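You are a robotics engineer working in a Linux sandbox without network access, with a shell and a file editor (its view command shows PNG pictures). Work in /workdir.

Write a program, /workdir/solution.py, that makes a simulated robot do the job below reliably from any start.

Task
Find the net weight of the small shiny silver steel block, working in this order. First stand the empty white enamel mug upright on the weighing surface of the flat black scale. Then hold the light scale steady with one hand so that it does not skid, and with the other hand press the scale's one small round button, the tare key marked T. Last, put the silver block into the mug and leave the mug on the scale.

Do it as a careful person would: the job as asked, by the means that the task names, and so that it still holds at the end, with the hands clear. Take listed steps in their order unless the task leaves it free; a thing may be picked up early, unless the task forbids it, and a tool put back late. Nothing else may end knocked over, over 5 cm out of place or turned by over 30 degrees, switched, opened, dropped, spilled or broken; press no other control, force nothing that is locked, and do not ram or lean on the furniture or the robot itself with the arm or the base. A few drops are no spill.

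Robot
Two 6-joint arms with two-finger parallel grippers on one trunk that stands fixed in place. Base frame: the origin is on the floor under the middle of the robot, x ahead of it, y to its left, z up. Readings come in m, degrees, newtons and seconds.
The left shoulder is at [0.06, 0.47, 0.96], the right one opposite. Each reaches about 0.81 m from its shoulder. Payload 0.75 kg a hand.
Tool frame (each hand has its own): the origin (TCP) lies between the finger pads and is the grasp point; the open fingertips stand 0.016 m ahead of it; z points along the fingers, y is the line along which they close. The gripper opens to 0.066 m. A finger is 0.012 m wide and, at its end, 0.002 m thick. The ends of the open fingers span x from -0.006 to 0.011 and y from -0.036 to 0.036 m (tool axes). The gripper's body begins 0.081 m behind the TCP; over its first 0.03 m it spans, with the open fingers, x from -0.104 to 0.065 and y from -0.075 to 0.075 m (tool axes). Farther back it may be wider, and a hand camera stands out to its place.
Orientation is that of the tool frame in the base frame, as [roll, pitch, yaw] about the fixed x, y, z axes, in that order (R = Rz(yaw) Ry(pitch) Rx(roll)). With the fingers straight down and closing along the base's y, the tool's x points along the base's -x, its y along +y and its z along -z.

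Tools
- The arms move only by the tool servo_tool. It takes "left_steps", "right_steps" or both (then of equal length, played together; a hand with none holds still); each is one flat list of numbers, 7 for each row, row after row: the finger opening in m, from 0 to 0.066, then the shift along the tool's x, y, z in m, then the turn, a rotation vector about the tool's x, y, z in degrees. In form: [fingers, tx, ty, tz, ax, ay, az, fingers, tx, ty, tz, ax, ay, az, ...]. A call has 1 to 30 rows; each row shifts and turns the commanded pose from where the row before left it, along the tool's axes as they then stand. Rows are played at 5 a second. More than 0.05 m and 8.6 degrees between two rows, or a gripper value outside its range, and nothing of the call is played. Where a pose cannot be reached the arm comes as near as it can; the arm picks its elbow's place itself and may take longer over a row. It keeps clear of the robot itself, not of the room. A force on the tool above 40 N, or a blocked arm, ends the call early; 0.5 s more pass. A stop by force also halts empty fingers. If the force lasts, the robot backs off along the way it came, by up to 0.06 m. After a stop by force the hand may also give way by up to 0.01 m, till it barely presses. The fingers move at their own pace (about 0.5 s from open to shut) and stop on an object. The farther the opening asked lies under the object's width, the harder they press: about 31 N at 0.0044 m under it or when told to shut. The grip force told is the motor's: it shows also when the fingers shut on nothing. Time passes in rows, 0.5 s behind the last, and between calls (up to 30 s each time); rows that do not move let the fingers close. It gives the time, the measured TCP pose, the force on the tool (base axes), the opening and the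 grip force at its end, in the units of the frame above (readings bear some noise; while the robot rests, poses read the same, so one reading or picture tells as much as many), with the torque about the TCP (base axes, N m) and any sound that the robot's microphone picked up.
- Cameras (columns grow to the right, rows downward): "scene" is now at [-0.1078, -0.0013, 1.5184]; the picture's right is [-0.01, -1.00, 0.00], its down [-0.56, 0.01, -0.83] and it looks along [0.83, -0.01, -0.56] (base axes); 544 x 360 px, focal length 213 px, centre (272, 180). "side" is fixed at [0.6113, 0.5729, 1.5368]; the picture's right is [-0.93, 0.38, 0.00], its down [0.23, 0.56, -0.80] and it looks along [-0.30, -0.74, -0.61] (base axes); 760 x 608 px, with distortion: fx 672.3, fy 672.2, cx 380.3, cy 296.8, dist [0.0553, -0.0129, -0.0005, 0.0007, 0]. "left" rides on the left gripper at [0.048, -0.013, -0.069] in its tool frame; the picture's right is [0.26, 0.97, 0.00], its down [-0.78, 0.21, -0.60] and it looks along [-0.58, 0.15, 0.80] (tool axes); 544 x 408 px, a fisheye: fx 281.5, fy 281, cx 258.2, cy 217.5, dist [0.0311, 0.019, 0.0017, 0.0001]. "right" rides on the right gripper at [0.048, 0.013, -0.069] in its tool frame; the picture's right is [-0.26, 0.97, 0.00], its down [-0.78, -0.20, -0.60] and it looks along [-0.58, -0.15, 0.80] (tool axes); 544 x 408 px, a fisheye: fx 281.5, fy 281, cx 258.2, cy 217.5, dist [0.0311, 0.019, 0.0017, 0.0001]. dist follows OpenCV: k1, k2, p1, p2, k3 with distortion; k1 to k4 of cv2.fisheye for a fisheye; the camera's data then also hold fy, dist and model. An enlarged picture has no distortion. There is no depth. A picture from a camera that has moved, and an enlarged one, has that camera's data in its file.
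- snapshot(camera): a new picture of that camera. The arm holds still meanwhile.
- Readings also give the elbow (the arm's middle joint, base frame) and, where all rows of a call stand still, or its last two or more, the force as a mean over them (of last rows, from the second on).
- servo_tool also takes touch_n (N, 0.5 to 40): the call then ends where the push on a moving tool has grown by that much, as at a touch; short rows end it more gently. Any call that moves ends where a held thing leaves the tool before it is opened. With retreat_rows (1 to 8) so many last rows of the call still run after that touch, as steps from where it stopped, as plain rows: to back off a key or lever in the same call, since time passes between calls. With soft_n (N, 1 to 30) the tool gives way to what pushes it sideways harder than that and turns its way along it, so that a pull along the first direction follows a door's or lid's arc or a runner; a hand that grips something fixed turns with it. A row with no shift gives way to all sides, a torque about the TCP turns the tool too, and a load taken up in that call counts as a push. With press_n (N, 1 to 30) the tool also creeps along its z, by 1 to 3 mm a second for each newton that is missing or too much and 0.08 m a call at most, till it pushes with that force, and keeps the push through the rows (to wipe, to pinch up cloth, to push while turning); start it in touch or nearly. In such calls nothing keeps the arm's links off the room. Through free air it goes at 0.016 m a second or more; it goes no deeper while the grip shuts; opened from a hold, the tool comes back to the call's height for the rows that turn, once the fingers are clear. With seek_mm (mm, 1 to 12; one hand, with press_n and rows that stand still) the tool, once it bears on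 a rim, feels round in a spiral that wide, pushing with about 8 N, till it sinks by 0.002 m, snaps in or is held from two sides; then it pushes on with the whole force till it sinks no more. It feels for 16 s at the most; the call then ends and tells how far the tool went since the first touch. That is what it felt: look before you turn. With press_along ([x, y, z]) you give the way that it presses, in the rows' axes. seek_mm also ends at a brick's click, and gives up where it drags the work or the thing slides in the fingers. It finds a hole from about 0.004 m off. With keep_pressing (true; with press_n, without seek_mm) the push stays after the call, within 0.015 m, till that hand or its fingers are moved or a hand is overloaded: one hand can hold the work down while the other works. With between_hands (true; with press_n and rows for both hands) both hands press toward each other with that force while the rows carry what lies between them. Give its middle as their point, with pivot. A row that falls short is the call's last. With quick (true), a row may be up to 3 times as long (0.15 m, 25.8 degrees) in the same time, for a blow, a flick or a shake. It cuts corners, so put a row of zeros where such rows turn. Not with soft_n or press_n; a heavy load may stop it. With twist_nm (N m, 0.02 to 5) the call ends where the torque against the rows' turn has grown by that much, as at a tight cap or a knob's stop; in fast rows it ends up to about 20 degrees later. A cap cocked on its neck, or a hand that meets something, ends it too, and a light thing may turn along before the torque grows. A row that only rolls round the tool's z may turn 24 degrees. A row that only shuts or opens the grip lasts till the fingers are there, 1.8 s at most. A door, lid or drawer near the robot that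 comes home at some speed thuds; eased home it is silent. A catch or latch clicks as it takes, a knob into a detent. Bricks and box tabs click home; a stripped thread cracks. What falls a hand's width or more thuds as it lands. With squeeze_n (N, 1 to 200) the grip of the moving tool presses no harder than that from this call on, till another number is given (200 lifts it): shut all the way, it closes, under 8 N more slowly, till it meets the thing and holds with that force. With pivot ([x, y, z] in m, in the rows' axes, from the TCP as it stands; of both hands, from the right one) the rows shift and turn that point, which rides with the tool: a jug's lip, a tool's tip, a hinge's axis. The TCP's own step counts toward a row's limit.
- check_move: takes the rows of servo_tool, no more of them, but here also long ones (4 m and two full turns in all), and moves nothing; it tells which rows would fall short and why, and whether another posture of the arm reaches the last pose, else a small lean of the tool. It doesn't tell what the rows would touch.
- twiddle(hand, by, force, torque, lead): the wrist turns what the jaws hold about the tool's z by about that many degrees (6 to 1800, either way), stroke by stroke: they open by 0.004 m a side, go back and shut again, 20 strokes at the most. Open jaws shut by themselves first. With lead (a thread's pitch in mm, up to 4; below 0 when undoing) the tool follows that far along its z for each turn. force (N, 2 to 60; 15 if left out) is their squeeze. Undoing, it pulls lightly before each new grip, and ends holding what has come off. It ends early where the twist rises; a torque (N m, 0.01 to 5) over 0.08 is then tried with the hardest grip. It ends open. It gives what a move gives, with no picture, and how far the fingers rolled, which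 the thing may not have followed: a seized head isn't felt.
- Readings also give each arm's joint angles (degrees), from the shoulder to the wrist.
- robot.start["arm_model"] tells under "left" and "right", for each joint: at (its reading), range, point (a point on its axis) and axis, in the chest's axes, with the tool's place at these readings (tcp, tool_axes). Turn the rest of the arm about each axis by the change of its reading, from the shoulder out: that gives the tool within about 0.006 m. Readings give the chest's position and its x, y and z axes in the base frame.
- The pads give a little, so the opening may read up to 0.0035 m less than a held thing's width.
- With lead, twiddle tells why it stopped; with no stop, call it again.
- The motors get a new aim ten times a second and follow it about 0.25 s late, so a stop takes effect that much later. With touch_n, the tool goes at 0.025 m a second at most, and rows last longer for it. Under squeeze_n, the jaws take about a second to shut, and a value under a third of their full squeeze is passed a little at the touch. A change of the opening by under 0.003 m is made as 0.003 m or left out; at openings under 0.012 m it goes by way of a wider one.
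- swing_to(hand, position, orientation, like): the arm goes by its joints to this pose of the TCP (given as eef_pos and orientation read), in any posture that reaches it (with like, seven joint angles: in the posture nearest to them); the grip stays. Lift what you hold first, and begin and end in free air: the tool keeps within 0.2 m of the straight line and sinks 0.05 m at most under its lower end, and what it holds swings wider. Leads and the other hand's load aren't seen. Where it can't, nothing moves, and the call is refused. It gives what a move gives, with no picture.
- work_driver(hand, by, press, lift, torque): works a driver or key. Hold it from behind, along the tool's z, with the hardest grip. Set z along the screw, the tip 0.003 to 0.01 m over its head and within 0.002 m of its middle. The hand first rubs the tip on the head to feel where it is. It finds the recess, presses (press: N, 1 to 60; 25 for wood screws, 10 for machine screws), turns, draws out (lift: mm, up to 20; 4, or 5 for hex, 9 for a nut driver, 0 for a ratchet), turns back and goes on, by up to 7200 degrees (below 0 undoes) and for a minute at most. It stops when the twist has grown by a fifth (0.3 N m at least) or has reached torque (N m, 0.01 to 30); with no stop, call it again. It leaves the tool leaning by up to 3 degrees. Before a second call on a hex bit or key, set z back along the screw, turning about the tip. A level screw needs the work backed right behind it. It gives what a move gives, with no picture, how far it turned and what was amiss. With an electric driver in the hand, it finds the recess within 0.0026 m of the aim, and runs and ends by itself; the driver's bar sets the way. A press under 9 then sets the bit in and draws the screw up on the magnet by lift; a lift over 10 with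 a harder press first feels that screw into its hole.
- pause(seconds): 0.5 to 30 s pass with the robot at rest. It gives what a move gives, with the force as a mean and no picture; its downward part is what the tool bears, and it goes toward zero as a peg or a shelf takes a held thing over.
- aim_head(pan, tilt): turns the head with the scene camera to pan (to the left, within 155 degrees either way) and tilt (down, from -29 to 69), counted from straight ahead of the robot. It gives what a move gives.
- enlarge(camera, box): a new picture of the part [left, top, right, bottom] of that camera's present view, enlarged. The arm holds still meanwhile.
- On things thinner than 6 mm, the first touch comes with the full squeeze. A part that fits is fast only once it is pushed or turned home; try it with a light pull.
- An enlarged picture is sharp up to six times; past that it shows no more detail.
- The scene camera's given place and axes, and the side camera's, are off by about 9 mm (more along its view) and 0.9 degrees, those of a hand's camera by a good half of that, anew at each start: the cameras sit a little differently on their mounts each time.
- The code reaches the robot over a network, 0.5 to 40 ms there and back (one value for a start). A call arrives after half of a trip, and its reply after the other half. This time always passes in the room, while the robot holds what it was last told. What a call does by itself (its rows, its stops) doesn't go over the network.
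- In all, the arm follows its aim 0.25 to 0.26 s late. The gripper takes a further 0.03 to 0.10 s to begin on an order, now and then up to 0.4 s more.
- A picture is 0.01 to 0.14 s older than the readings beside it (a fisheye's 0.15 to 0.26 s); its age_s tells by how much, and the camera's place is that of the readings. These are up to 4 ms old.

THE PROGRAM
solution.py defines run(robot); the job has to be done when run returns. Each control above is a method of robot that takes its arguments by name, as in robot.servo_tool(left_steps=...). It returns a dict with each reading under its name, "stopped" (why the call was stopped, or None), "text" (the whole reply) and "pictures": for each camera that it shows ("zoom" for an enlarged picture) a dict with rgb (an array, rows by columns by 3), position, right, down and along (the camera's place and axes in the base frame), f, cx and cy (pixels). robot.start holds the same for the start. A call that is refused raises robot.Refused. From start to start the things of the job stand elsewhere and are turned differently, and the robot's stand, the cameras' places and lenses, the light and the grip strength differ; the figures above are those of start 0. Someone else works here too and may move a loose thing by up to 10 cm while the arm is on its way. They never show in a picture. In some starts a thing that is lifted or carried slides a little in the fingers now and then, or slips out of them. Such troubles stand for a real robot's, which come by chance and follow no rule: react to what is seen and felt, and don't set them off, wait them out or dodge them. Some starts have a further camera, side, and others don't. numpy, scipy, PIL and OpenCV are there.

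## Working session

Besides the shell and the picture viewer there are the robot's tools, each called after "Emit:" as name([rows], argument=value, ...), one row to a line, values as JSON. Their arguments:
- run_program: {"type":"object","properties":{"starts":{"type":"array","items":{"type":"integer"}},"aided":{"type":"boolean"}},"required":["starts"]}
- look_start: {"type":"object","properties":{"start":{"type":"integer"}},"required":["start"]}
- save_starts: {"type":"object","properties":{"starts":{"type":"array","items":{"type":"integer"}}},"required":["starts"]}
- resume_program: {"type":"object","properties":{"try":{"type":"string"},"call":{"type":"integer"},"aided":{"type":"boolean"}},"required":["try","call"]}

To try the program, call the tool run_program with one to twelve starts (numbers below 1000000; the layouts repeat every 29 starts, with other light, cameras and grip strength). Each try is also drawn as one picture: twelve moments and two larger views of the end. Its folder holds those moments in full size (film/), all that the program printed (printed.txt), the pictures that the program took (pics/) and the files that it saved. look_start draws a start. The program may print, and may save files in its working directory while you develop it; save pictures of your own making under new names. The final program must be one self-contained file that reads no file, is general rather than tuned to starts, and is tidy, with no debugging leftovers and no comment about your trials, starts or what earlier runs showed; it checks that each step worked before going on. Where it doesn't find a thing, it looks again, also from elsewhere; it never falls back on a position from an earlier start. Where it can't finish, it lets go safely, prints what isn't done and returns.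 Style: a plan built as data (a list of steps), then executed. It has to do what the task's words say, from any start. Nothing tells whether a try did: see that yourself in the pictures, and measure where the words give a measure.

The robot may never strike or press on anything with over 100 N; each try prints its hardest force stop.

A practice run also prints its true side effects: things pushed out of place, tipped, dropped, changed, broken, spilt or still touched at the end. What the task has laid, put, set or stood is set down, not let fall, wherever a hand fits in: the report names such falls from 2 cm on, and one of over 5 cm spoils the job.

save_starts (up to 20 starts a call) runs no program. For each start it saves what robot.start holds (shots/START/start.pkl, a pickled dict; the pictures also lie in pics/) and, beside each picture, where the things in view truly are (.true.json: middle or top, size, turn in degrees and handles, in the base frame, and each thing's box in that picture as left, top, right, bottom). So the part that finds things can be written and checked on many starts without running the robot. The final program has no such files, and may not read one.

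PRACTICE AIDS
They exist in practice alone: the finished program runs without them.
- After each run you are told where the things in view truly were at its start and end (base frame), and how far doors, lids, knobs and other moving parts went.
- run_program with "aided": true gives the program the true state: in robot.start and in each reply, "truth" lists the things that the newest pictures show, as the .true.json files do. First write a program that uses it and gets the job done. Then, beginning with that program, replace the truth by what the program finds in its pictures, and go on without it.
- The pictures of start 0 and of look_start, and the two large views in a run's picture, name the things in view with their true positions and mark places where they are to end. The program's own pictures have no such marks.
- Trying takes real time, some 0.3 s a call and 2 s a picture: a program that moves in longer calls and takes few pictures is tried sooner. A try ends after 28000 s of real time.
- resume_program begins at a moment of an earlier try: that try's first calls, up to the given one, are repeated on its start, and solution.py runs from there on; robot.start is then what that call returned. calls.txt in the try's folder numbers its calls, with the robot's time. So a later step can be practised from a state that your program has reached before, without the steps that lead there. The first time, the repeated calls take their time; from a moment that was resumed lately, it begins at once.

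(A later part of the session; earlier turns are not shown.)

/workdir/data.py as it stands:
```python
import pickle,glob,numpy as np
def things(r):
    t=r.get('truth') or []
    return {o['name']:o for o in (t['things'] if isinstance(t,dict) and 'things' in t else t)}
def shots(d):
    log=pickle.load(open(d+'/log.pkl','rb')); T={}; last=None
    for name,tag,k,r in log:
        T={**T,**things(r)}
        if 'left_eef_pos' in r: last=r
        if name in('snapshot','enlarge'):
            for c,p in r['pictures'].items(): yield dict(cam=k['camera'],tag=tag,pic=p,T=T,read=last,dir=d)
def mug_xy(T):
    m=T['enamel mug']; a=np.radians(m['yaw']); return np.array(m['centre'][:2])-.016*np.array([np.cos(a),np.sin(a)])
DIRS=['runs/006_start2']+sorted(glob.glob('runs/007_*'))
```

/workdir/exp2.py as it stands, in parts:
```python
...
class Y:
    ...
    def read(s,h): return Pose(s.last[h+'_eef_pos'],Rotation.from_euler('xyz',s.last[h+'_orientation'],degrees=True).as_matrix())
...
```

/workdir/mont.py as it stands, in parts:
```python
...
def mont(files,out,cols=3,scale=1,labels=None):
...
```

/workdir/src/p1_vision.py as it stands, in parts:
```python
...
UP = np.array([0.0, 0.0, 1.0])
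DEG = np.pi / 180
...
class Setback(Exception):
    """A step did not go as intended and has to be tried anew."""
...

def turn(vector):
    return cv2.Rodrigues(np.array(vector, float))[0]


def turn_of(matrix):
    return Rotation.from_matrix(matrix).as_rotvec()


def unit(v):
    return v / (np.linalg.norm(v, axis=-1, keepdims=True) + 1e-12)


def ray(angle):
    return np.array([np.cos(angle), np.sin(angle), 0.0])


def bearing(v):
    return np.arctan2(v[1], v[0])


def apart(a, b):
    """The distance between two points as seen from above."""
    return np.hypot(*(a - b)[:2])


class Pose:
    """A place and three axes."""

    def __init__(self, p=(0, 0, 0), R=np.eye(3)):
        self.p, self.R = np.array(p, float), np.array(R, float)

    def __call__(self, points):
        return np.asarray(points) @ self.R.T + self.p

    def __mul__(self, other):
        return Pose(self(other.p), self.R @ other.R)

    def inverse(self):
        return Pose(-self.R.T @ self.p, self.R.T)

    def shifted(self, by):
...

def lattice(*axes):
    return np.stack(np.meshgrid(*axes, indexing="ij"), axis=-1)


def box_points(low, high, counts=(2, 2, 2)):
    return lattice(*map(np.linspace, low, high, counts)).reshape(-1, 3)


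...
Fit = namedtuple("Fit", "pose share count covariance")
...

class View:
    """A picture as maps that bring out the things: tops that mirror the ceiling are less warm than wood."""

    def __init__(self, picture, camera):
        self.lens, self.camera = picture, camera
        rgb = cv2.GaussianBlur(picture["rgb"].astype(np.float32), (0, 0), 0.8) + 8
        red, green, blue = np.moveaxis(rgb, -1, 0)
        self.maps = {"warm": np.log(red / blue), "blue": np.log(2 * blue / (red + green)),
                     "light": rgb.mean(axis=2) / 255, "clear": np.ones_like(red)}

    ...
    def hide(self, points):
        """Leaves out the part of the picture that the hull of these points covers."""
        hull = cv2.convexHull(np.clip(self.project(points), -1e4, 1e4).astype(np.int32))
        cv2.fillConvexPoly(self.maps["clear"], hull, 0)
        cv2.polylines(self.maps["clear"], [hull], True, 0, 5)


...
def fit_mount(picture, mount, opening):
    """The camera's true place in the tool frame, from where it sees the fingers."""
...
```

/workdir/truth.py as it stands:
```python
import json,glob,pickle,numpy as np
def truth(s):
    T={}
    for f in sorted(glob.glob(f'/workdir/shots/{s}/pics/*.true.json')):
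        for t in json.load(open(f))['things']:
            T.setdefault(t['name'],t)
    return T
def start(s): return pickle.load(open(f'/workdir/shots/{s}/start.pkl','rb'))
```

View /workdir/layouts.png

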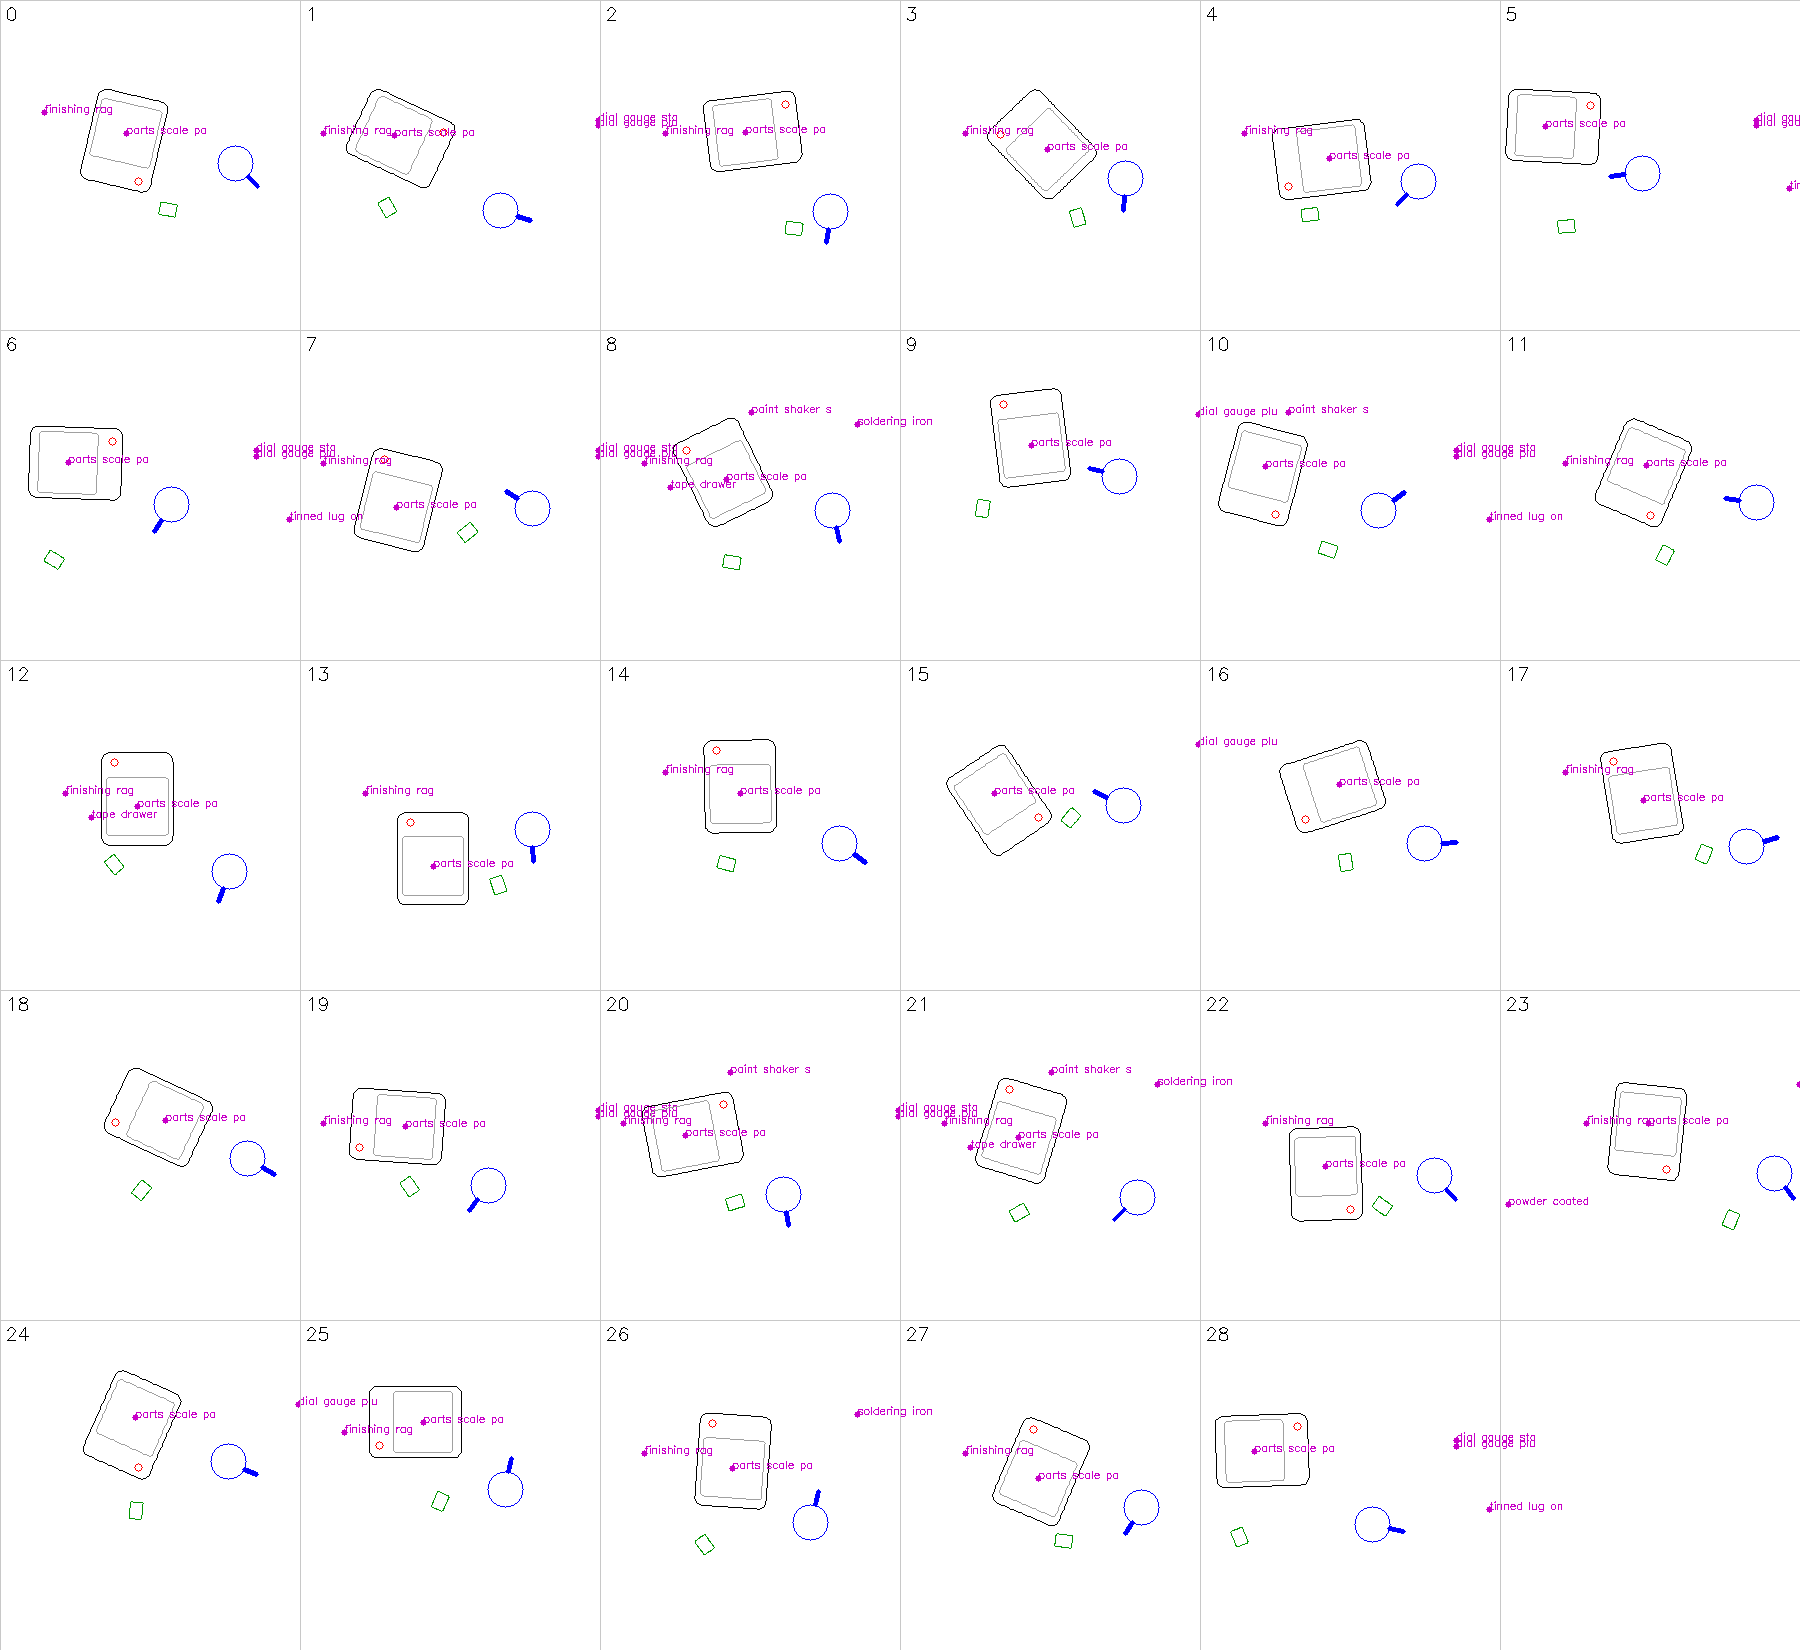

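View /workdir/start0/pics/000_side.png

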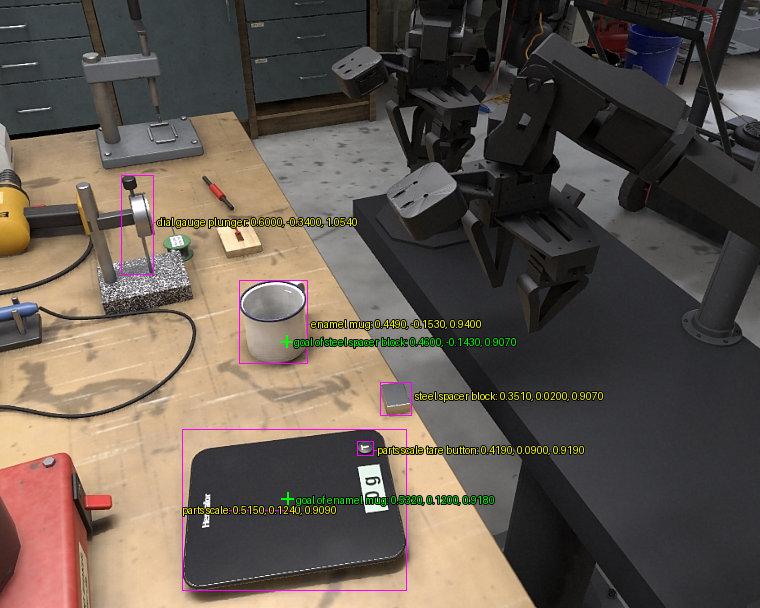

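```bash
cd /workdir; cat e8.py; cat e7.py; cat v7.py; cat kin.py; python3 -c "
from truth import *
T=truth(0)
for k,v in T.items(): print(k,{a:b for a,b in v.items() if a not in('name','box')})
s=start(0); print(s.keys()); print(s['arm_model']['left'])
"
```

```text
def run(robot):
    k=int(open('/workdir/counter').read()); open('/workdir/counter','w').write(str(k+1))
    x=Y(robot); x.park(); h='right'; x.say('variant',k)
    def mug():
        m=x.T['enamel mug']; a=np.radians(m['yaw']); return np.array(m['centre'])-.016*np.array([np.cos(a),np.sin(a),0])+[0,0,.04]
    def z(tag):
        x.zoom(mug(),tag,60); x.say('   ',[(n,np.array(x.T[n]['centre'])*1000,x.T[n]['yaw'],x.T[n].get('tilt')) for n in('enamel mug','steel spacer block')])
    z('start'); m=mug(); az=azim(h,m); tilt=(15,35,50)[k%3]; R=toolR(az,tilt); p=m+R[:,1]*.040-[0,0,.022]
    x.go(h,at(p+[0,0,.11],R),w=.04,step=.04,tag='over'); x.go(h,at(p+[0,0,.04],R),tag='near'); x.call('snapshot','mug near',camera=h)
    x.go(h,at(p+[0,0,.002],R),step=.01,tag='down'); z('open'); x.go(h,w=0,hold=3,tag='shut'); z('shut')
    x.go(h,at(p+[0,0,.08],R),step=.015,tag='lift'); z('lift'); x.call('snapshot','mug held',camera=h)
    for dz in (.025,.008,.004,0,-.004): x.go(h,at(p+[0,0,dz],R),step=.01,tag='lower %g'%dz)
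    z('set'); x.go(h,w=.03,hold=3,tag='open'); x.go(h,at(p+[0,0,.13],R),tag='up'); z('off')
    b=x.T['steel spacer block']; x.say(b); c=np.array(b['centre']); yaw=b['yaw']; u=turn([0,0,np.radians(yaw)])[:,0]
    tilt=(0,45,55)[k%3]; R=toolR(yaw,tilt); p=c-u*(.008 if tilt else 0); p[2]=.903+.005*np.sin(np.radians(tilt))
    x.go(h,at(p+[0,0,.14],R),w=.055,tag='over'); x.go(h,at(p+[0,0,.03],R),tag='near'); x.call('snapshot','block near',camera=h)
    x.go(h,at(p+[0,0,.002],R),step=.01,tag='down'); x.go(h,w=0,hold=3,tag='shut'); z('shut')
    x.go(h,at(p+[0,0,.15],R),step=.02,tag='lift'); x.call('snapshot','block held',camera=h); z('lift')
    m=mug(); R=toolR(azim(h,m),0)
    x.go(h,at(m+[0,0,.08],R),step=.02,tag='over'); x.go(h,at(m+[0,0,.04],R),step=.01,tag='near'); x.call('snapshot','over mug',camera=h); z('over')
    for dz in (-.02,-.026,-.032,-.038,-.044,-.05,-.056):
        x.go(h,at(m+[0,0,dz],R),step=.01,tag='in %g'%dz)
        if x.read(h).p[2]-x.cmd[h].p[2]>.003: break
    x.call('snapshot','in mug',camera=h); z('in')
    x.go(h,x.cmd[h].shifted([0,0,.014]),tag='ease'); x.go(h,w=.034,hold=3,tag='open'); z('released'); x.go(h,at(m+[0,0,.11],R),tag='up'); z('end')
    x.save()
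def run(robot):
    x=Y(robot); x.park(); S=x.scale(); h='left'
    def z(tag):
        x.zoom(S([0,-.086,0]),tag); N=x.scale(); x.say('   scale moved',(S.inverse()*N).p*1000,np.degrees(N.yaw-S.yaw).round(2), {k:v for k,v in x.T['parts scale'].items() if k in('tilt','tipped')})
    z('start')
    # corner pinch
    for tilt,sq in ((45,6),(45,15),(10,10)):
        S=x.scale(); c=S([.085,.11,0]); b=S.R@np.array([1,1,0])/2**.5
        az=np.degrees(np.arctan2(-b[1],-b[0])); R=toolR(az,tilt); p=c-b*.022-[0,0,.009]
        x.go(h,at(p+[0,0,.09],R),w=.066,step=.04,tag='over'); x.go(h,at(p+[0,0,.02],R),tag='near')
        x.go(h,at(p+[0,0,.003],R),step=.005,tag='down'); x.call('snapshot','corner',camera=h); z('open')
        x.go(h,w=0,hold=6,squeeze_n=sq,tag='shut %g'%sq); z('shut %g'%sq); x.call('snapshot','pinch',camera=h)
        x.call('pause',seconds=4); x.go(h,tag='wait'); z('wait')
        x.go(h,at(p+[0,0,-.003],R),step=.003,tag='push down'); z('down')
        x.go(h,w=.066,hold=3,tag='open'); x.go(h,at(p+[0,0,.09],R),tag='up'); z('off')
    # side push
    S=x.scale(); b=S.R@[1,0,0]; c=S([.085,.03,-.009]); az=np.degrees(np.arctan2(-b[1],-b[0])); R=toolR(az,50)
    x.go(h,at(c+b*.03+[0,0,.09],R),w=.02,step=.04,tag='over'); x.go(h,at(c+b*.03+[0,0,.02],R),tag='near'); x.go(h,at(c+b*.03+[0,0,.004],R),step=.005,tag='down')
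    x.call('snapshot','side',camera=h)
    for d in (.012,.008,.005,.002,-.001,-.004,-.007):
        x.go(h,at(c+b*d+[0,0,.004],R),step=.003,hold=2,tag='in %g'%d); z('in %g'%d)
    x.call('pause',seconds=4); x.go(h,hold=2,tag='wait'); z('wait')
    x.go(h,at(c+b*.03+[0,0,.09],R),tag='up'); z('off')
    x.save()
from vcore import *; import pickle; from kin import zero_model; from truth import start
np.set_printoptions(precision=1,suppress=True,linewidth=170)
rec=pickle.load(open('/tmp/kinrec.pkl','rb'))
Z={h:zero_model(start(0)['arm_model'][h]) for h in('left','right')}
np.set_printoptions(precision=3); print(np.hstack(Z['left'][:2]),Z['left'][2:], start(0)['arm_model']['left']['range']); np.set_printoptions(precision=1)
def jac(h,q,at):
    P,A,t,R=Z[h]; T=Pose([0,0,0]); J=[]
    for i in range(7):
        if np.linalg.norm(A[i])<.5: continue
        a=T.R@A[i]; o=T(P[i]); J.append(np.r_[np.cross(a,at-o),a])
        M=turn(A[i]*np.radians(q[i])); T=T*Pose(P[i]-M@P[i],M)
    return np.array(J).T
G={}
for r in rec: G.setdefault(r[:2],[]).append(r)
for k,rs in G.items():
    rs=[r for r in rs if np.degrees(np.sqrt(np.diag(r[7])[3:]).max())<.6]
    if len(rs)<2: continue
    A=[];b=[];Js=[];es=[]
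    for d,h,read,p,R,tp,tR,C,sp in rs:
        w=Rotation.from_matrix(tR@R.T).as_rotvec(); e=np.r_[tp-p,w]; J=jac(h,read[h+'_joint angles'],p)
        S=np.eye(6); c=p-sp; S[:3,3:]=-np.array([[0,-c[2],c[1]],[c[2],0,-c[0]],[-c[1],c[0],0]])
        W=np.linalg.cholesky(np.linalg.inv(S@C@S.T*2+np.diag([.0005]*3+[.002]*3)**2)).T
        A.append(W@J); b.append(W@e); Js.append(J); es.append(e)
    x=np.linalg.lstsq(np.vstack(A),np.concatenate(b),rcond=None)[0]
    print(k[0][-3:],k[1][0],np.degrees(x),'res',*[(e-J@x)*([1000]*3+[57.3]*3) for J,e in zip(Js,es)])
import numpy as np
from scipy.spatial.transform import Rotation as Rot
def rv(v): return Rot.from_rotvec(v).as_matrix()
def rpy(o): return Rot.from_euler('xyz',o,degrees=True).as_matrix()
def zero_model(m,chest=np.array([0,0,.96])):
    at=np.radians(m['at']); P=np.array(m['point'])+chest; A=np.array(m['axis'],float); tcp=np.array(m['tcp'])+chest; R=np.array(m['tool_axes']).T
    P=P.copy()
    for i in range(7):
        if np.linalg.norm(A[i])<.5: continue
        M=rv(-at[i]*A[i]/np.linalg.norm(A[i]))
        for j in range(i+1,7):
            P[j]=P[i]+M@(P[j]-P[i]); A[j]=M@A[j]
        tcp=P[i]+M@(tcp-P[i]); R=M@R
    return P,A,tcp,R
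if __name__=='__main__':
    from truth import *
    np.set_printoptions(precision=4,suppress=True)
    for s in (0,1):
      for h in ('left','right'):
        m=start(s)['arm_model'][h]
        P,A,t,R=zero_model(m); print(h,m['at']); print(np.hstack([P,A])); print(t,R)
enamel mug {'centre': [0.449, -0.153, 0.94], 'size': [0.118, 0.086, 0.08], 'yaw': -136.0, 'tilt': 0, 'foot_top_z': [0.9, 0.98], 'handles': [[0.408, -0.193, 0.951]]}
parts scale pan {'top': [0.532, 0.12, 0.918], 'size': [0.146, 0.14], 'yaw': -103.0}
parts scale {'centre': [0.515, 0.124, 0.909], 'size': [0.17, 0.22, 0.018], 'yaw': -103.0, 'tilt': 0, 'foot_top_z': [0.9, 0.918]}
parts scale tare button {'centre': [0.419, 0.09, 0.919], 'handles': [[0.419, 0.09, 0.921]], 'moves': 'slides', 'axis': [0.0, 0.0, -1.0], 'now': -0.0, 'shut_open': [0.0, 0.002]}
steel spacer block {'centre': [0.351, 0.02, 0.907], 'size': [0.04, 0.03, 0.015], 'yaw': -100.0, 'tilt': 0, 'foot_top_z': [0.9, 0.915]}
finishing rag {'centre': [0.583, 0.314, 0.902], 'corners': [[0.51, 0.359, 0.901], [0.51, 0.281, 0.901], [0.663, 0.279, 0.901], [0.659, 0.357, 0.902]], 'top_z': 0.913, 'own_corners': [[0.663, 0.279, 0.901], [0.659, 0.279, 0.903], [0.51, 0.281, 0.901], [0.507, 0.284, 0.901]], 'lies_open': 0.55}
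powder coated bracket {'centre': [0.39, 0.5, 0.917], 'size': [0.08, 0.04, 0.035], 'yaw': 100.0, 'tilt': 0, 'foot_top_z': [0.9, 0.935]}
dial gauge plunger {'centre': [0.6, -0.34, 1.054], 'handles': [[0.6, -0.34, 1.083]], 'moves': 'slides', 'axis': [0.0, 0.0, 1.0], 'now': -0.0, 'shut_open': [0.0, 0.03]}
dict_keys(['stopped', 'text', 't', 'left_eef_pos', 'left_orientation', 'left_wrist_force', 'left_torque', 'left_width', 'left_gripper_force', 'left_joint angles', 'left_elbow', 'right_eef_pos', 'right_orientation', 'right_wrist_force', 'right_torque', 'right_width', 'right_gripper_force', 'right_joint angles', 'right_elbow', 'chest position', 'chest axes', 'head pan, tilt', 'pictures', 'arm_model'])
{'at': [49.99, 11.46, 0.0, 54.23, 0.03, 115.03, 49.88], 'range': [[-175.0, 175.0], [-104.0, 70.0], [0.0, 0.0], [2.0, 178.0], [-175.0, 175.0], [-105.0, 126.0], [-175.0, 175.0]], 'point': [[0.06, 0.47, -0.048], [0.06, 0.47, 0.0], [0.06, 0.47, 0.0], [0.1359, 0.3796, 0.2822], [0.253, 0.24, 0.3645], [0.3116, 0.1702, 0.4057], [0.3107, 0.1712, 0.301]], 'axis': [[0.0, 0.0, -1.0], [0.7659, 0.6429, 0.0], [0.0, 0.0, 0.0], [0.7659, 0.6429, 0.0], [-0.5859, 0.698, -0.4117], [0.766, 0.6428, -0.0004], [0.0084, -0.0094, 0.9999]], 'slides': [False, False, False, False, False, False, False], 'tcp': [0.31, 0.1721, 0.206], 'tool_axes': [[-1.0, 0.0013, 0.0076], [0.0014, 1.0, 0.0094], [-0.0076, 0.0094, -0.9999]]}
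```

```bash
cd /workdir; cat > src/p2_arm.py <<'EOF'


# -------------------------------------------------------------------------------------------- arms

SHOULDERS = {"left": np.array([0.06, 0.47, 0.96]), "right": np.array([0.06, -0.47, 0.96])}
UPPER_ARM, FOREARM, HAND, REACH = 0.3059, 0.30, 0.20, 0.598
WIDE = 0.066
TIP = np.array([0.0035, 0.0, 0.016])
TRAVEL_Z = 1.05
HAND_BODY = np.vstack([
    box_points((-0.03, -0.075, -0.11), (0.03, 0.075, -0.075), (3, 7, 2)),       # the fingers' rail
    box_points((0.045, -0.03, -0.11), (0.065, 0.03, -0.075), (2, 3, 2)),        # the camera
    box_points((-0.104, -0.025, -0.15), (-0.05, 0.025, -0.085), (3, 3, 3)),     # the bracket opposite it
    box_points((-0.035, -0.035, -0.23), (0.035, 0.035, -0.14), (3, 3, 3))])     # the wrist

Posture = namedtuple("Posture", "wrist elbow axes stretch bend twist roll")


def ramp(value, easy, limit):
    """A cost that is nil up to easy, one at the limit and endless past it."""
    part = (value - easy) / (limit - easy)
    return np.where(part > 1, np.inf, np.maximum(part, 0) ** 2)


def attitude(heading, pitch=0.0, bank=0.0):
    """Tool axes with the fingers down and the camera behind them, then leaned ahead and aside."""
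    angles = np.stack(np.broadcast_arrays(heading, -pitch, bank), axis=-1)
    return Rotation.from_euler("ZYX", angles).as_matrix() * [-1, 1, -1]


def finger_points(opening):
    """Points on the edges of the two fingers, in the tool frame."""
    d = np.array([0, 0.005, 0.011, 0.018, 0.026, 0.035, 0.045, 0.057, 0.07])
    front, back, thickness = 0.0085 + 0.198 * d, -0.0014 - 0.379 * d, 0.0014 + np.minimum(0.445 * d, 0.03)
    edges = [(front, 0), (back, 0.108 * d), (front, thickness), (back, thickness)]
    return np.array([np.vstack([np.column_stack(np.broadcast_arrays(x, s * (opening / 2 + y), TIP[2] - d))
                                for x, y in edges]) for s in (1, -1)])


def backed_off(pose, distance):
    """The pose that far back on the way in, which runs between the vertical and the fingers."""
    return pose.shifted(distance * unit(UP - pose.R[..., 2]))


class Arm:
    """One arm. Its readings come from the motors, so poses are corrected by the joint offsets learnt from pictures."""

    def __init__(self, robot, side):
        self.robot, self.side, self.shoulder = robot, side, SHOULDERS[side]
        self.take(robot.start)
        self.aim, self.opening = self.reading, self.width
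        self.offsets, self.doubt = np.zeros(5), np.diag(np.array([0.7, 2.5, 2, 2, 3]) * DEG) ** 2
        picture = robot.start["pictures"][side]
        self.mount = Fit(self.reading.inverse() * camera_of(picture), 0, 0, None)
        self.calibrate(picture)
        self.home = Pose(self.shoulder + [0.19, 0, 0.2], attitude(0.0))

    def take(self, reply):
        angles = Rotation.from_euler("xyz", reply[self.side + "_orientation"], degrees=True)
        self.reading, self.width = Pose(reply[self.side + "_eef_pos"], angles.as_matrix()), reply[self.side + "_width"]
        return reply

    # The model; it takes one pose or a stack of them.

    def posture(self, pose):
        fingers = pose.R[..., 2]
        wrist = pose.p - HAND * fingers
        span = wrist - self.shoulder
        stretch, across = np.linalg.norm(span, axis=-1, keepdims=True), unit(np.cross(UP, span))
        along = np.minimum((UPPER_ARM ** 2 - FOREARM ** 2 + stretch ** 2) / (2 * stretch), UPPER_ARM)
        elbow = self.shoulder + along * unit(span) + np.sqrt(UPPER_ARM ** 2 - along ** 2) * np.cross(unit(span), across)
        forearm = unit(wrist - elbow)
        hinge = unit(np.cross(forearm, fingers))
        axes = np.stack(np.broadcast_arrays(UP, across, forearm, hinge, fingers), axis=-1)
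        return Posture(wrist, elbow, axes, stretch[..., 0], angle_between(forearm, fingers),
                       angle_between(across, hinge), angle_between(hinge, pose.R[..., 1]))

    @property
    def pose(self):
        return Pose(self.reading.p, turn(self.posture(self.reading).axes @ self.offsets) @ self.reading.R)

    def command_for(self, pose):
        return Pose(pose.p, turn(-self.posture(pose).axes @ self.offsets) @ pose.R)

    def neutral(self, place):
        return attitude(bearing(place - self.shoulder))

    def deflection(self, pose):
        """The turn from the attitude in which the wrist is not twisted; paths are straight in it."""
        return turn_of(np.swapaxes(self.neutral(pose.p), -1, -2) @ pose.R)

    def within_reach(self, pose):
        span = pose.p - HAND * pose.R[..., 2] - self.shoulder
        flat = span * [1, 1, 0]
        excess = np.linalg.norm(flat, axis=-1) - np.sqrt(np.maximum(REACH ** 2 - span[..., 2] ** 2, 0.01))
        return pose.shifted(-unit(flat) * np.maximum(excess, 0)[..., None])

    def strain(self, pose):
        """How near the pose is to the ends of the joints' ranges."""
        command = self.command_for(pose)
        joints = self.posture(command)
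        roll = np.maximum(joints.roll, np.linalg.norm(self.deflection(command), axis=-1))
        return (2 * ramp(joints.stretch, 0.53, REACH) + ramp(joints.stretch, 0.32, 0.2)
                + ramp(joints.bend, 105 * DEG, 122 * DEG) + ramp(joints.bend, 30 * DEG, 10 * DEG)
                + ramp(joints.twist, 40 * DEG, 100 * DEG) + ramp(roll, 90 * DEG, 165 * DEG))

    def shape(self, pose, opening):
        """Points on the fingers, and on the rest of the hand and the forearm."""
        joints = self.posture(pose)
        line = np.moveaxis(np.linspace(joints.wrist, joints.elbow, 7), 0, -2)
        forearm = [line + 0.035 * side[..., None, :] for side in (UP, -UP, joints.axes[..., 1], -joints.axes[..., 1])]
        return pose(finger_points(opening).reshape(-1, 3)), np.concatenate([pose(HAND_BODY), *forearm], axis=-2)

    # Looking.

    def calibrate(self, picture):
        if self.width > WIDE - 0.002 and self.mount.share < 0.9:
            self.mount = max(self.mount, fit_mount(picture, self.mount.pose, self.width), key=lambda f: f.count)

    def view(self):
        self.take(self.robot.pause(seconds=0.5))
        picture = self.robot.snapshot(camera=self.side)["pictures"][self.side]
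        self.calibrate(picture)
        view = View(picture, self.pose * self.mount.pose)
        for finger in finger_points(self.width):
            view.hide(self.pose(finger))
        return view

    def lean_doubt(self):
        axes = self.posture(self.reading).axes
        return np.sqrt(np.diag(axes @ self.doubt @ axes.T)[:2].max()) + 0.3 * DEG

    def learn_lean(self, seen, truly):
        """Updates the joint offsets from the fit of a thing whose true axes are known."""
        axes = self.posture(self.reading).axes
        noise = 2 * seen.covariance[3:, 3:] + np.diag(np.array([0.4, 0.4, 1.5]) * DEG) ** 2
        gain = self.doubt @ axes.T @ np.linalg.inv(axes @ self.doubt @ axes.T + noise)
        self.offsets += gain @ turn_of(truly @ seen.pose.R.T)
        self.doubt -= gain @ axes @ self.doubt

    # Moving.

    def between(self, start, goal, pace):
        """Commands from start to goal, at most pace and 7 degrees apart."""
        def at(parts):
            places = start.p + parts[:, None] * (goal.p - start.p)
            turns = self.deflection(start) + parts[:, None] * (self.deflection(goal) - self.deflection(start))
            return self.within_reach(Pose(places, self.neutral(places) @ turn(turns)))

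        parts = np.linspace(0, 1, 101)
        fine = at(parts)
        moves = np.linalg.norm(np.diff(fine.p, axis=0), axis=1) / pace
        turns = np.linalg.norm(turn_of(fine.R[1:] @ np.swapaxes(fine.R[:-1], 1, 2)), axis=1) / (7 * DEG)
        effort = np.cumsum([0, *np.maximum(moves, turns) + 1e-9])
        return list(at(np.interp(np.linspace(0, effort[-1], int(effort[-1]) + 2)[1:], effort, parts)))

    def play(self, commands, **options):
        """Sends the commands as rows and returns the text of the last reply."""
        for first in range(0, len(commands), 30):
            rows = []
            for command in commands[first:first + 30]:
                step, self.aim = self.aim.inverse() * command, command
                rows += [self.opening, *step.p, *turn_of(step.R) / DEG]
            reply = self.take(self.robot.servo_tool(**{self.side + "_steps": [float(v) for v in rows]}, **options))
            if reply["stopped"]:
                self.aim = self.reading
                raise Setback(f"the {self.side} arm was stopped: {reply['stopped']}")
        return reply["text"]

    def go(self, *stations, pace=0.04):
        """Moves the command through the stations, with a short halt at each so as not to cut corners."""
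        commands = []
        for station in stations:
            commands += commands[-1:] * 2 + self.between((commands or [self.aim])[-1], station, pace)
        return self.play(commands)

    def raised(self, pose, height):
        lowest = min(points[:, 2].min() for points in self.shape(pose, WIDE))
        return pose.shifted(UP * max(height - lowest, 0))

    def travel(self, goal, opening=None, height=TRAVEL_Z, pace=0.04):
        """Goes up, across above everything and down to the goal."""
        command = self.command_for(goal)
        self.opening = self.opening if opening is None else opening
        self.go(self.raised(self.aim, height), self.raised(command, height), command, pace=pace)

    def nudge(self, goal, pace=0.012):
        """Moves the command by what the fingertips lack of the goal, as the soft arm trails it."""
        return self.go(Pose(self.aim.p + goal(TIP) - self.pose(TIP), self.command_for(goal).R), pace=pace)

    @property
    def touching(self):
        """The arm hangs below its command unless something bears it."""
        return self.reading.p[2] - self.aim.p[2] > 0.003

    def approach(self, goal, stages=(0.015, 0.005, 0)):
        """Creeps up to the goal until it is there or touches something; returns the height that it lacks."""
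        for stage in stages:
            station = backed_off(goal, stage)
            for _ in range(5):
                if np.linalg.norm(station(TIP) - self.pose(TIP)) < 0.0012 + 0.15 * stage or self.touching:
                    break
                self.nudge(station)
        return (self.pose(TIP) - goal(TIP))[2]

    def grip(self, opening, squeeze=200):
        self.opening = opening
        self.play([self.aim] * (3 if squeeze == 200 else 7), squeeze_n=squeeze)
        return self.width

    def park(self):
        if self.aim is not self.home and self.aim.p[2] < TRAVEL_Z + 0.05:
            self.go(backed_off(self.aim, 0.04), pace=0.02)
            self.travel(self.home, WIDE)
        if self.aim is not self.home:
            angles = Rotation.from_matrix(self.home.R).as_euler("xyz", degrees=True)
            self.take(self.robot.swing_to(hand=self.side, position=self.home.p.tolist(), orientation=angles.tolist(),
                                          like=[0, 0, 0, 70, 0, 110, 0]))
            self.aim = self.home
EOF
python3 - <<'EOF'
import re
s=open('/workdir/src/p1_vision.py').read()
old=s[s.index("def turn(vector):"):s.index("def lattice(")]
new='''def turn(vector):
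    return Rotation.from_rotvec(vector).as_matrix()


def turn_of(matrix):
    return Rotation.from_matrix(matrix).as_rotvec()


def unit(v):
    return v / (np.linalg.norm(v, axis=-1, keepdims=True) + 1e-12)


def ray(angle):
    return np.stack([np.cos(angle), np.sin(angle), np.zeros_like(angle)], axis=-1)


def bearing(v):
    return np.arctan2(v[..., 1], v[..., 0])


def angle_between(a, b):
    return np.arccos(np.clip((a * b).sum(axis=-1), -1, 1))


def apart(a, b):
    """The distance between points as seen from above."""
    return np.linalg.norm((a - b)[..., :2], axis=-1)


class Pose:
    """A place and three axes, or a stack of them."""

    def __init__(self, p=(0, 0, 0), R=np.eye(3)):
        self.p, self.R = np.array(p, float), np.array(R, float)

    def __call__(self, points):
        moved = np.asarray(points) @ np.swapaxes(self.R, -1, -2)
        return moved + (self.p[:, None] if self.p.ndim == 2 and moved.ndim == 3 else self.p)

    def __mul__(self, other):
        return Pose(self(other.p), self.R @ other.R)

    def __getitem__(self, index):
        return Pose(self.p[index], self.R[index])

    def inverse(self):
        return Pose(-self.R.T @ self.p, self.R.T)

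    def shifted(self, by):
        return Pose(self.p + by, self.R)

    def nudged(self, x):
        return Pose(self.p + x[:3], turn(x[3:]) @ self.R)

    @property
    def yaw(self):
        return bearing(self.R[..., 0])


def level(p, yaw):
    return Pose(p, turn(UP * yaw))


def anchored(R, anchor, target):
    """The pose with axes R whose own point anchor lies at target."""
    return Pose(target - (R @ np.asarray(anchor)[..., None])[..., 0], R)


def combinations(*axes):
    """Every combination of the axes' values, as one flat array for each axis."""
    return [grid.ravel() for grid in np.meshgrid(*axes, indexing="ij")]


'''
s=s.replace(old,new)
s=s.replace('''class View:
''','''def camera_of(picture):
    return Pose(picture["position"], np.column_stack([picture[axis] for axis in ("right", "down", "along")]))


class View:
''')
open('/workdir/src/p1_vision.py','w').write(s)
EOF
cat > t2.py <<'EOF'
exec(open('src/p1_vision.py').read()+open('src/p2_arm.py').read())
from truth import *; import time
np.set_printoptions(precision=1,suppress=True,linewidth=170)
class R: pass
for s in range(0,12):
    r=R(); r.start=start(s); out=[s]
    for h in('left','right'):
        t0=time.time(); a=Arm(r,h); P=a.posture(a.reading); n=a.reading.inverse()*camera_of(r.start['pictures'][h])
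        out+=[np.array([P.bend,P.twist,P.roll])/DEG,np.array(r.start[h+'_joint angles'][4:]),(P.elbow-r.start[h+'_elbow'])*1e3,'%.2f'%a.mount.share,(a.mount.pose.p-n.p)*1e3,turn_of(a.mount.pose.R@n.R.T)/DEG]
    print(*out,'%.1f'%(time.time()-t0))
print(n.p*1000,n.R*1000)
EOF
python3 t2.py; python3 t1.py
```

```text
0 [115.    0.   49.9] [  0.  115.   49.9] [-0.4 -0.1  0.2] 0.94 [11.1  6.4 -5.3] [ 0.1 -0.  -0.1] [120.3   0.   60. ] [  0.  120.4  59.9] [-0.5  0.1  0.5] 0.98 [-0.5  7.   4.4] [0.2 0.1 0.3] 0.1
1 [111.2   0.   48.8] [  0.  111.2  48.8] [-0.1  0.2 -0.5] 0.93 [0.5 3.9 5.8] [-0.5  0.2  0.3] [108.9   0.    0.2] [  0.  108.9   0.1] [-0.1 -0.  -0.3] 0.98 [-4.9 -0.1  0.9] [-0.   0.4 -0.1] 0.1
2 [122.3   0.   60.2] [  0.  122.3  60.1] [-0.6  0.6 -0.1] 0.96 [ 4.2  4.7 -2.4] [-0.  -0.2 -0.4] [117.2   0.   59.7] [  0.1 117.1  59.6] [-0.1 -0.2 -0.3] 0.88 [-1.3 -0.9 -2.9] [-0.1 -0.4  0.4] 0.1
3 [114.8   0.1  59.6] [  0.1 114.7  59.5] [ 0.7  0.1 -0. ] 0.87 [ 1.5  0.8 -1.9] [-0.4  0.2 -0.1] [120.3   0.1  60. ] [  0.1 120.2  60. ] [ 0.5 -0.2 -0.2] 0.89 [-4.8  5.   9.3] [ 0.1  0.1 -0.1] 0.1
4 [117.6   0.   48.9] [  0.1 117.7  48.9] [-0.5  0.8  0.6] 0.88 [-0.1  3.8  2.9] [-0.1 -0.2 -0.2] [108.8   0.1   0.2] [ -0.1 108.9  -0.2] [-0.2 -0.  -0.1] 0.99 [ 1.1 -1.2 -2. ] [ 0.1  0.2 -0.2] 0.1
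5 [117.6   0.1  35.3] [  0.1 117.6  35.3] [0.5 0.5 0.3] 0.94 [-1.5  3.3  7.1] [-0.1 -0.2 -0.1] [109.    0.    0.2] [  0.  108.9  -0.2] [-0.3  0.1 -0. ] 1.00 [-0.5 -4.3  7.2] [-0.1 -0.1  0.3] 0.1
6 [110.4   0.1  35.8] [ -0.1 110.3  35.8] [ 0.7 -0.   0.1] 0.86 [ 2.2 -1.4  3. ] [-0.4  0.5  0. ] [108.9   0.1   0.2] [ -0.1 108.9  -0.2] [-0.  -0.2 -0.1] 0.98 [11.3  1.5 -8.5] [0.2 0.1 0.2] 0.1
7 [114.8   0.1  59.4] [  0.  114.8  59.4] [0.  0.1 0.8] 1.00 [ 1.2 -4.3 -4.1] [-0.   0.1 -0.4] [108.9   0.    0.1] [  0.  109.   -0.2] [ 0.1 -0.  -0.1] 0.99 [ 9.6  5.7 -4. ] [0.3 0.  0. ] 0.1
8 [113.7   0.   49.5] [  0.  113.7  49.4] [ 0.1 -0.5 -0.2] 0.89 [ 2.3  4.  -0.2] [-0.  -0.1 -0.3] [118.9   0.   59.9] [  0.  119.   59.8] [ 0.4 -0.3  0.2] 0.99 [ 1.7  4.2 -4.4] [-0.2  0.   0.4] 0.1
9 [116.    0.   59.6] [  0.  115.9  59.5] [-0.3  0.2 -0.4] 0.92 [ 5.9 -0.6 -6.9] [-0.  -0.1 -0.1] [120.7   0.   60. ] [  0.  120.7  60. ] [-0.9  0.3 -0.2] 0.99 [ 4.8  0.4 -3.5] [ 0.3 -0.1  0.2] 0.1
10 [110.4   0.2  36.1] [ -0.1 110.3  36. ] [ 0.   0.4 -0.1] 0.84 [-2.1 -3.4  7.6] [-0.1  0.3 -0.2] [108.9   0.1   0.2] [ -0.1 108.9   0.1] [-0.  0. -0.] 1.00 [  5.9  -1.  -11.6] [0.1 0.  0.1] 0.1
11 [124.7   0.   60.3] [  0.  124.7  60.3] [-0.4  0.6  0.5] 0.91 [-1.5  0.   2.3] [-0.4  0.2 -0.1] [120.6   0.   60. ] [  0.  120.5  60. ] [-0.1 -0.  -0.3] 0.96 [ 4.5  3.  -3.9] [0.1 0.  0.2] 0.1
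[ 47.7  12.4 -69.7] [[-255.3 -776.2 -576.4]
 [ 966.9 -205.8 -151.1]
 [  -1.3 -595.9  803. ]]
rt2 scale [14.9  2.2  4.4] 0.6 1.00 [-0.6 -0.2] mug [-0.1 -1.1  0.5] 0.0 1.00 block [-1.8 -0.5  0.8] -1.2 1.00 0.8s
100 scale [ 9.2 -4.1 -8.3] 0.4 0.89 [-1.6  0.5] mug [ 1.2 -3.4 -0.5] 2.0 1.00 block [-1.3 -2.3  0.7] 0.4 1.00 0.8s
101 scale [  4.9  16.7 -20.4] 0.3 0.99 [-0.3 -1.4] mug [ 4.7 -7.7  0.4] 3.0 1.00 block [-1.6 -1.   0.6] -2.0 1.00 0.7s
102 scale [  5.3 -13.4  -3.1] -0.7 0.98 [0.  1.1] mug [-5.7  2.7 -0.3] -8.0 0.98 block [-5.   1.   0.5] 0.8 1.00 0.7s
103 scale [ -8.2  -3.  -15.9] 0.5 1.00 [0.3 0.7] mug [ 2.6 -4.3  0.9] 8.0 0.99 block [-1.4 -3.   0.6] 0.6 0.89 0.7s
104 scale [-8.3 -4.2 17.3] -0.6 0.95 [-0.7 -0.1] mug [ 0.9 -2.6  0.4] 3.0 0.99 block [-2.5 -0.2  0.5] -0.5 0.89 0.7s
105 scale [  4.1  17.5 -11.8] 0.6 0.93 [ 0.1 -0.2] mug [ 6.  -4.6  0.7] 4.0 1.00 block [-0.8 -4.1  0.3] 1.1 0.82 0.8s
106 scale [18.3  0.4 -5.6] 0.1 1.00 [-0.6  0.1] mug [ 0.4 -0.1  0.4] -2.0 1.00 block [-1.7 -0.9  0.6] -1.1 1.00 0.7s
107 scale [  6.3   9.6 -27. ] 0.8 0.76 [0.6 0.5] mug [ 2.1 -2.4 -0.1] 2.0 1.00 block [ 1.9 -1.6  0.5] -2.3 0.77 0.8s
108 scale [ 14.5   2.3 -14.3] 0.1 1.00 [-0.9  0.3] mug [ 0.9 -4.5  0.4] 2.0 1.00 block [-2.5 -1.6  0.7] -0.6 1.00 0.8s
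109 scale [ 8.7 14.  11.8] 0.7 1.00 [-1.3  0.8] mug [ 0.2 -3.3 -0.4] 2.0 1.00 block [-1.1 -2.2  0.8] -0.1 1.00 0.8s
110 scale [ -3.8 -10.4  -9.1] -0.7 0.97 [ 0.1 -0.2] mug [-3.3 -5.2  0.4] 2.0 0.99 block [419.4  83.8   0.1] 22.1 0.70 0.7s
111 scale [  2.6 -10.2  13.2] -1.1 0.88 [-1.1  0.2] mug [ 1.2 -4.2  0.3] 3.0 1.00 block [1.1 2.  0.5] -1.2 0.80 0.7s
```

```bash
cd /workdir
cat > t3.py <<'EOF'
exec(open('src/p1_vision.py').read())
from data import *; from mont import mont
ims=[]
for d in DIRS:
    for s in shots(d):
        if s['tag']!='wide': continue
        if d[-3:]=='110': print(s['T']['steel spacer block'], s['pic']['f'], s['pic']['rgb'].shape)
        ims.append(s['pic']['rgb'])
mont(ims[1:],'/tmp/a.png',3,1,[d[-3:] for d in DIRS[1:]])
EOF
python3 t3.py
```

```text
{'name': 'steel spacer block', 'centre': [0.303, -0.13, 0.907], 'size': [0.04, 0.03, 0.015], 'yaw': -23.0, 'tilt': 0, 'foot_top_z': [0.9, 0.915]} 525.1 (360, 544, 3)
```

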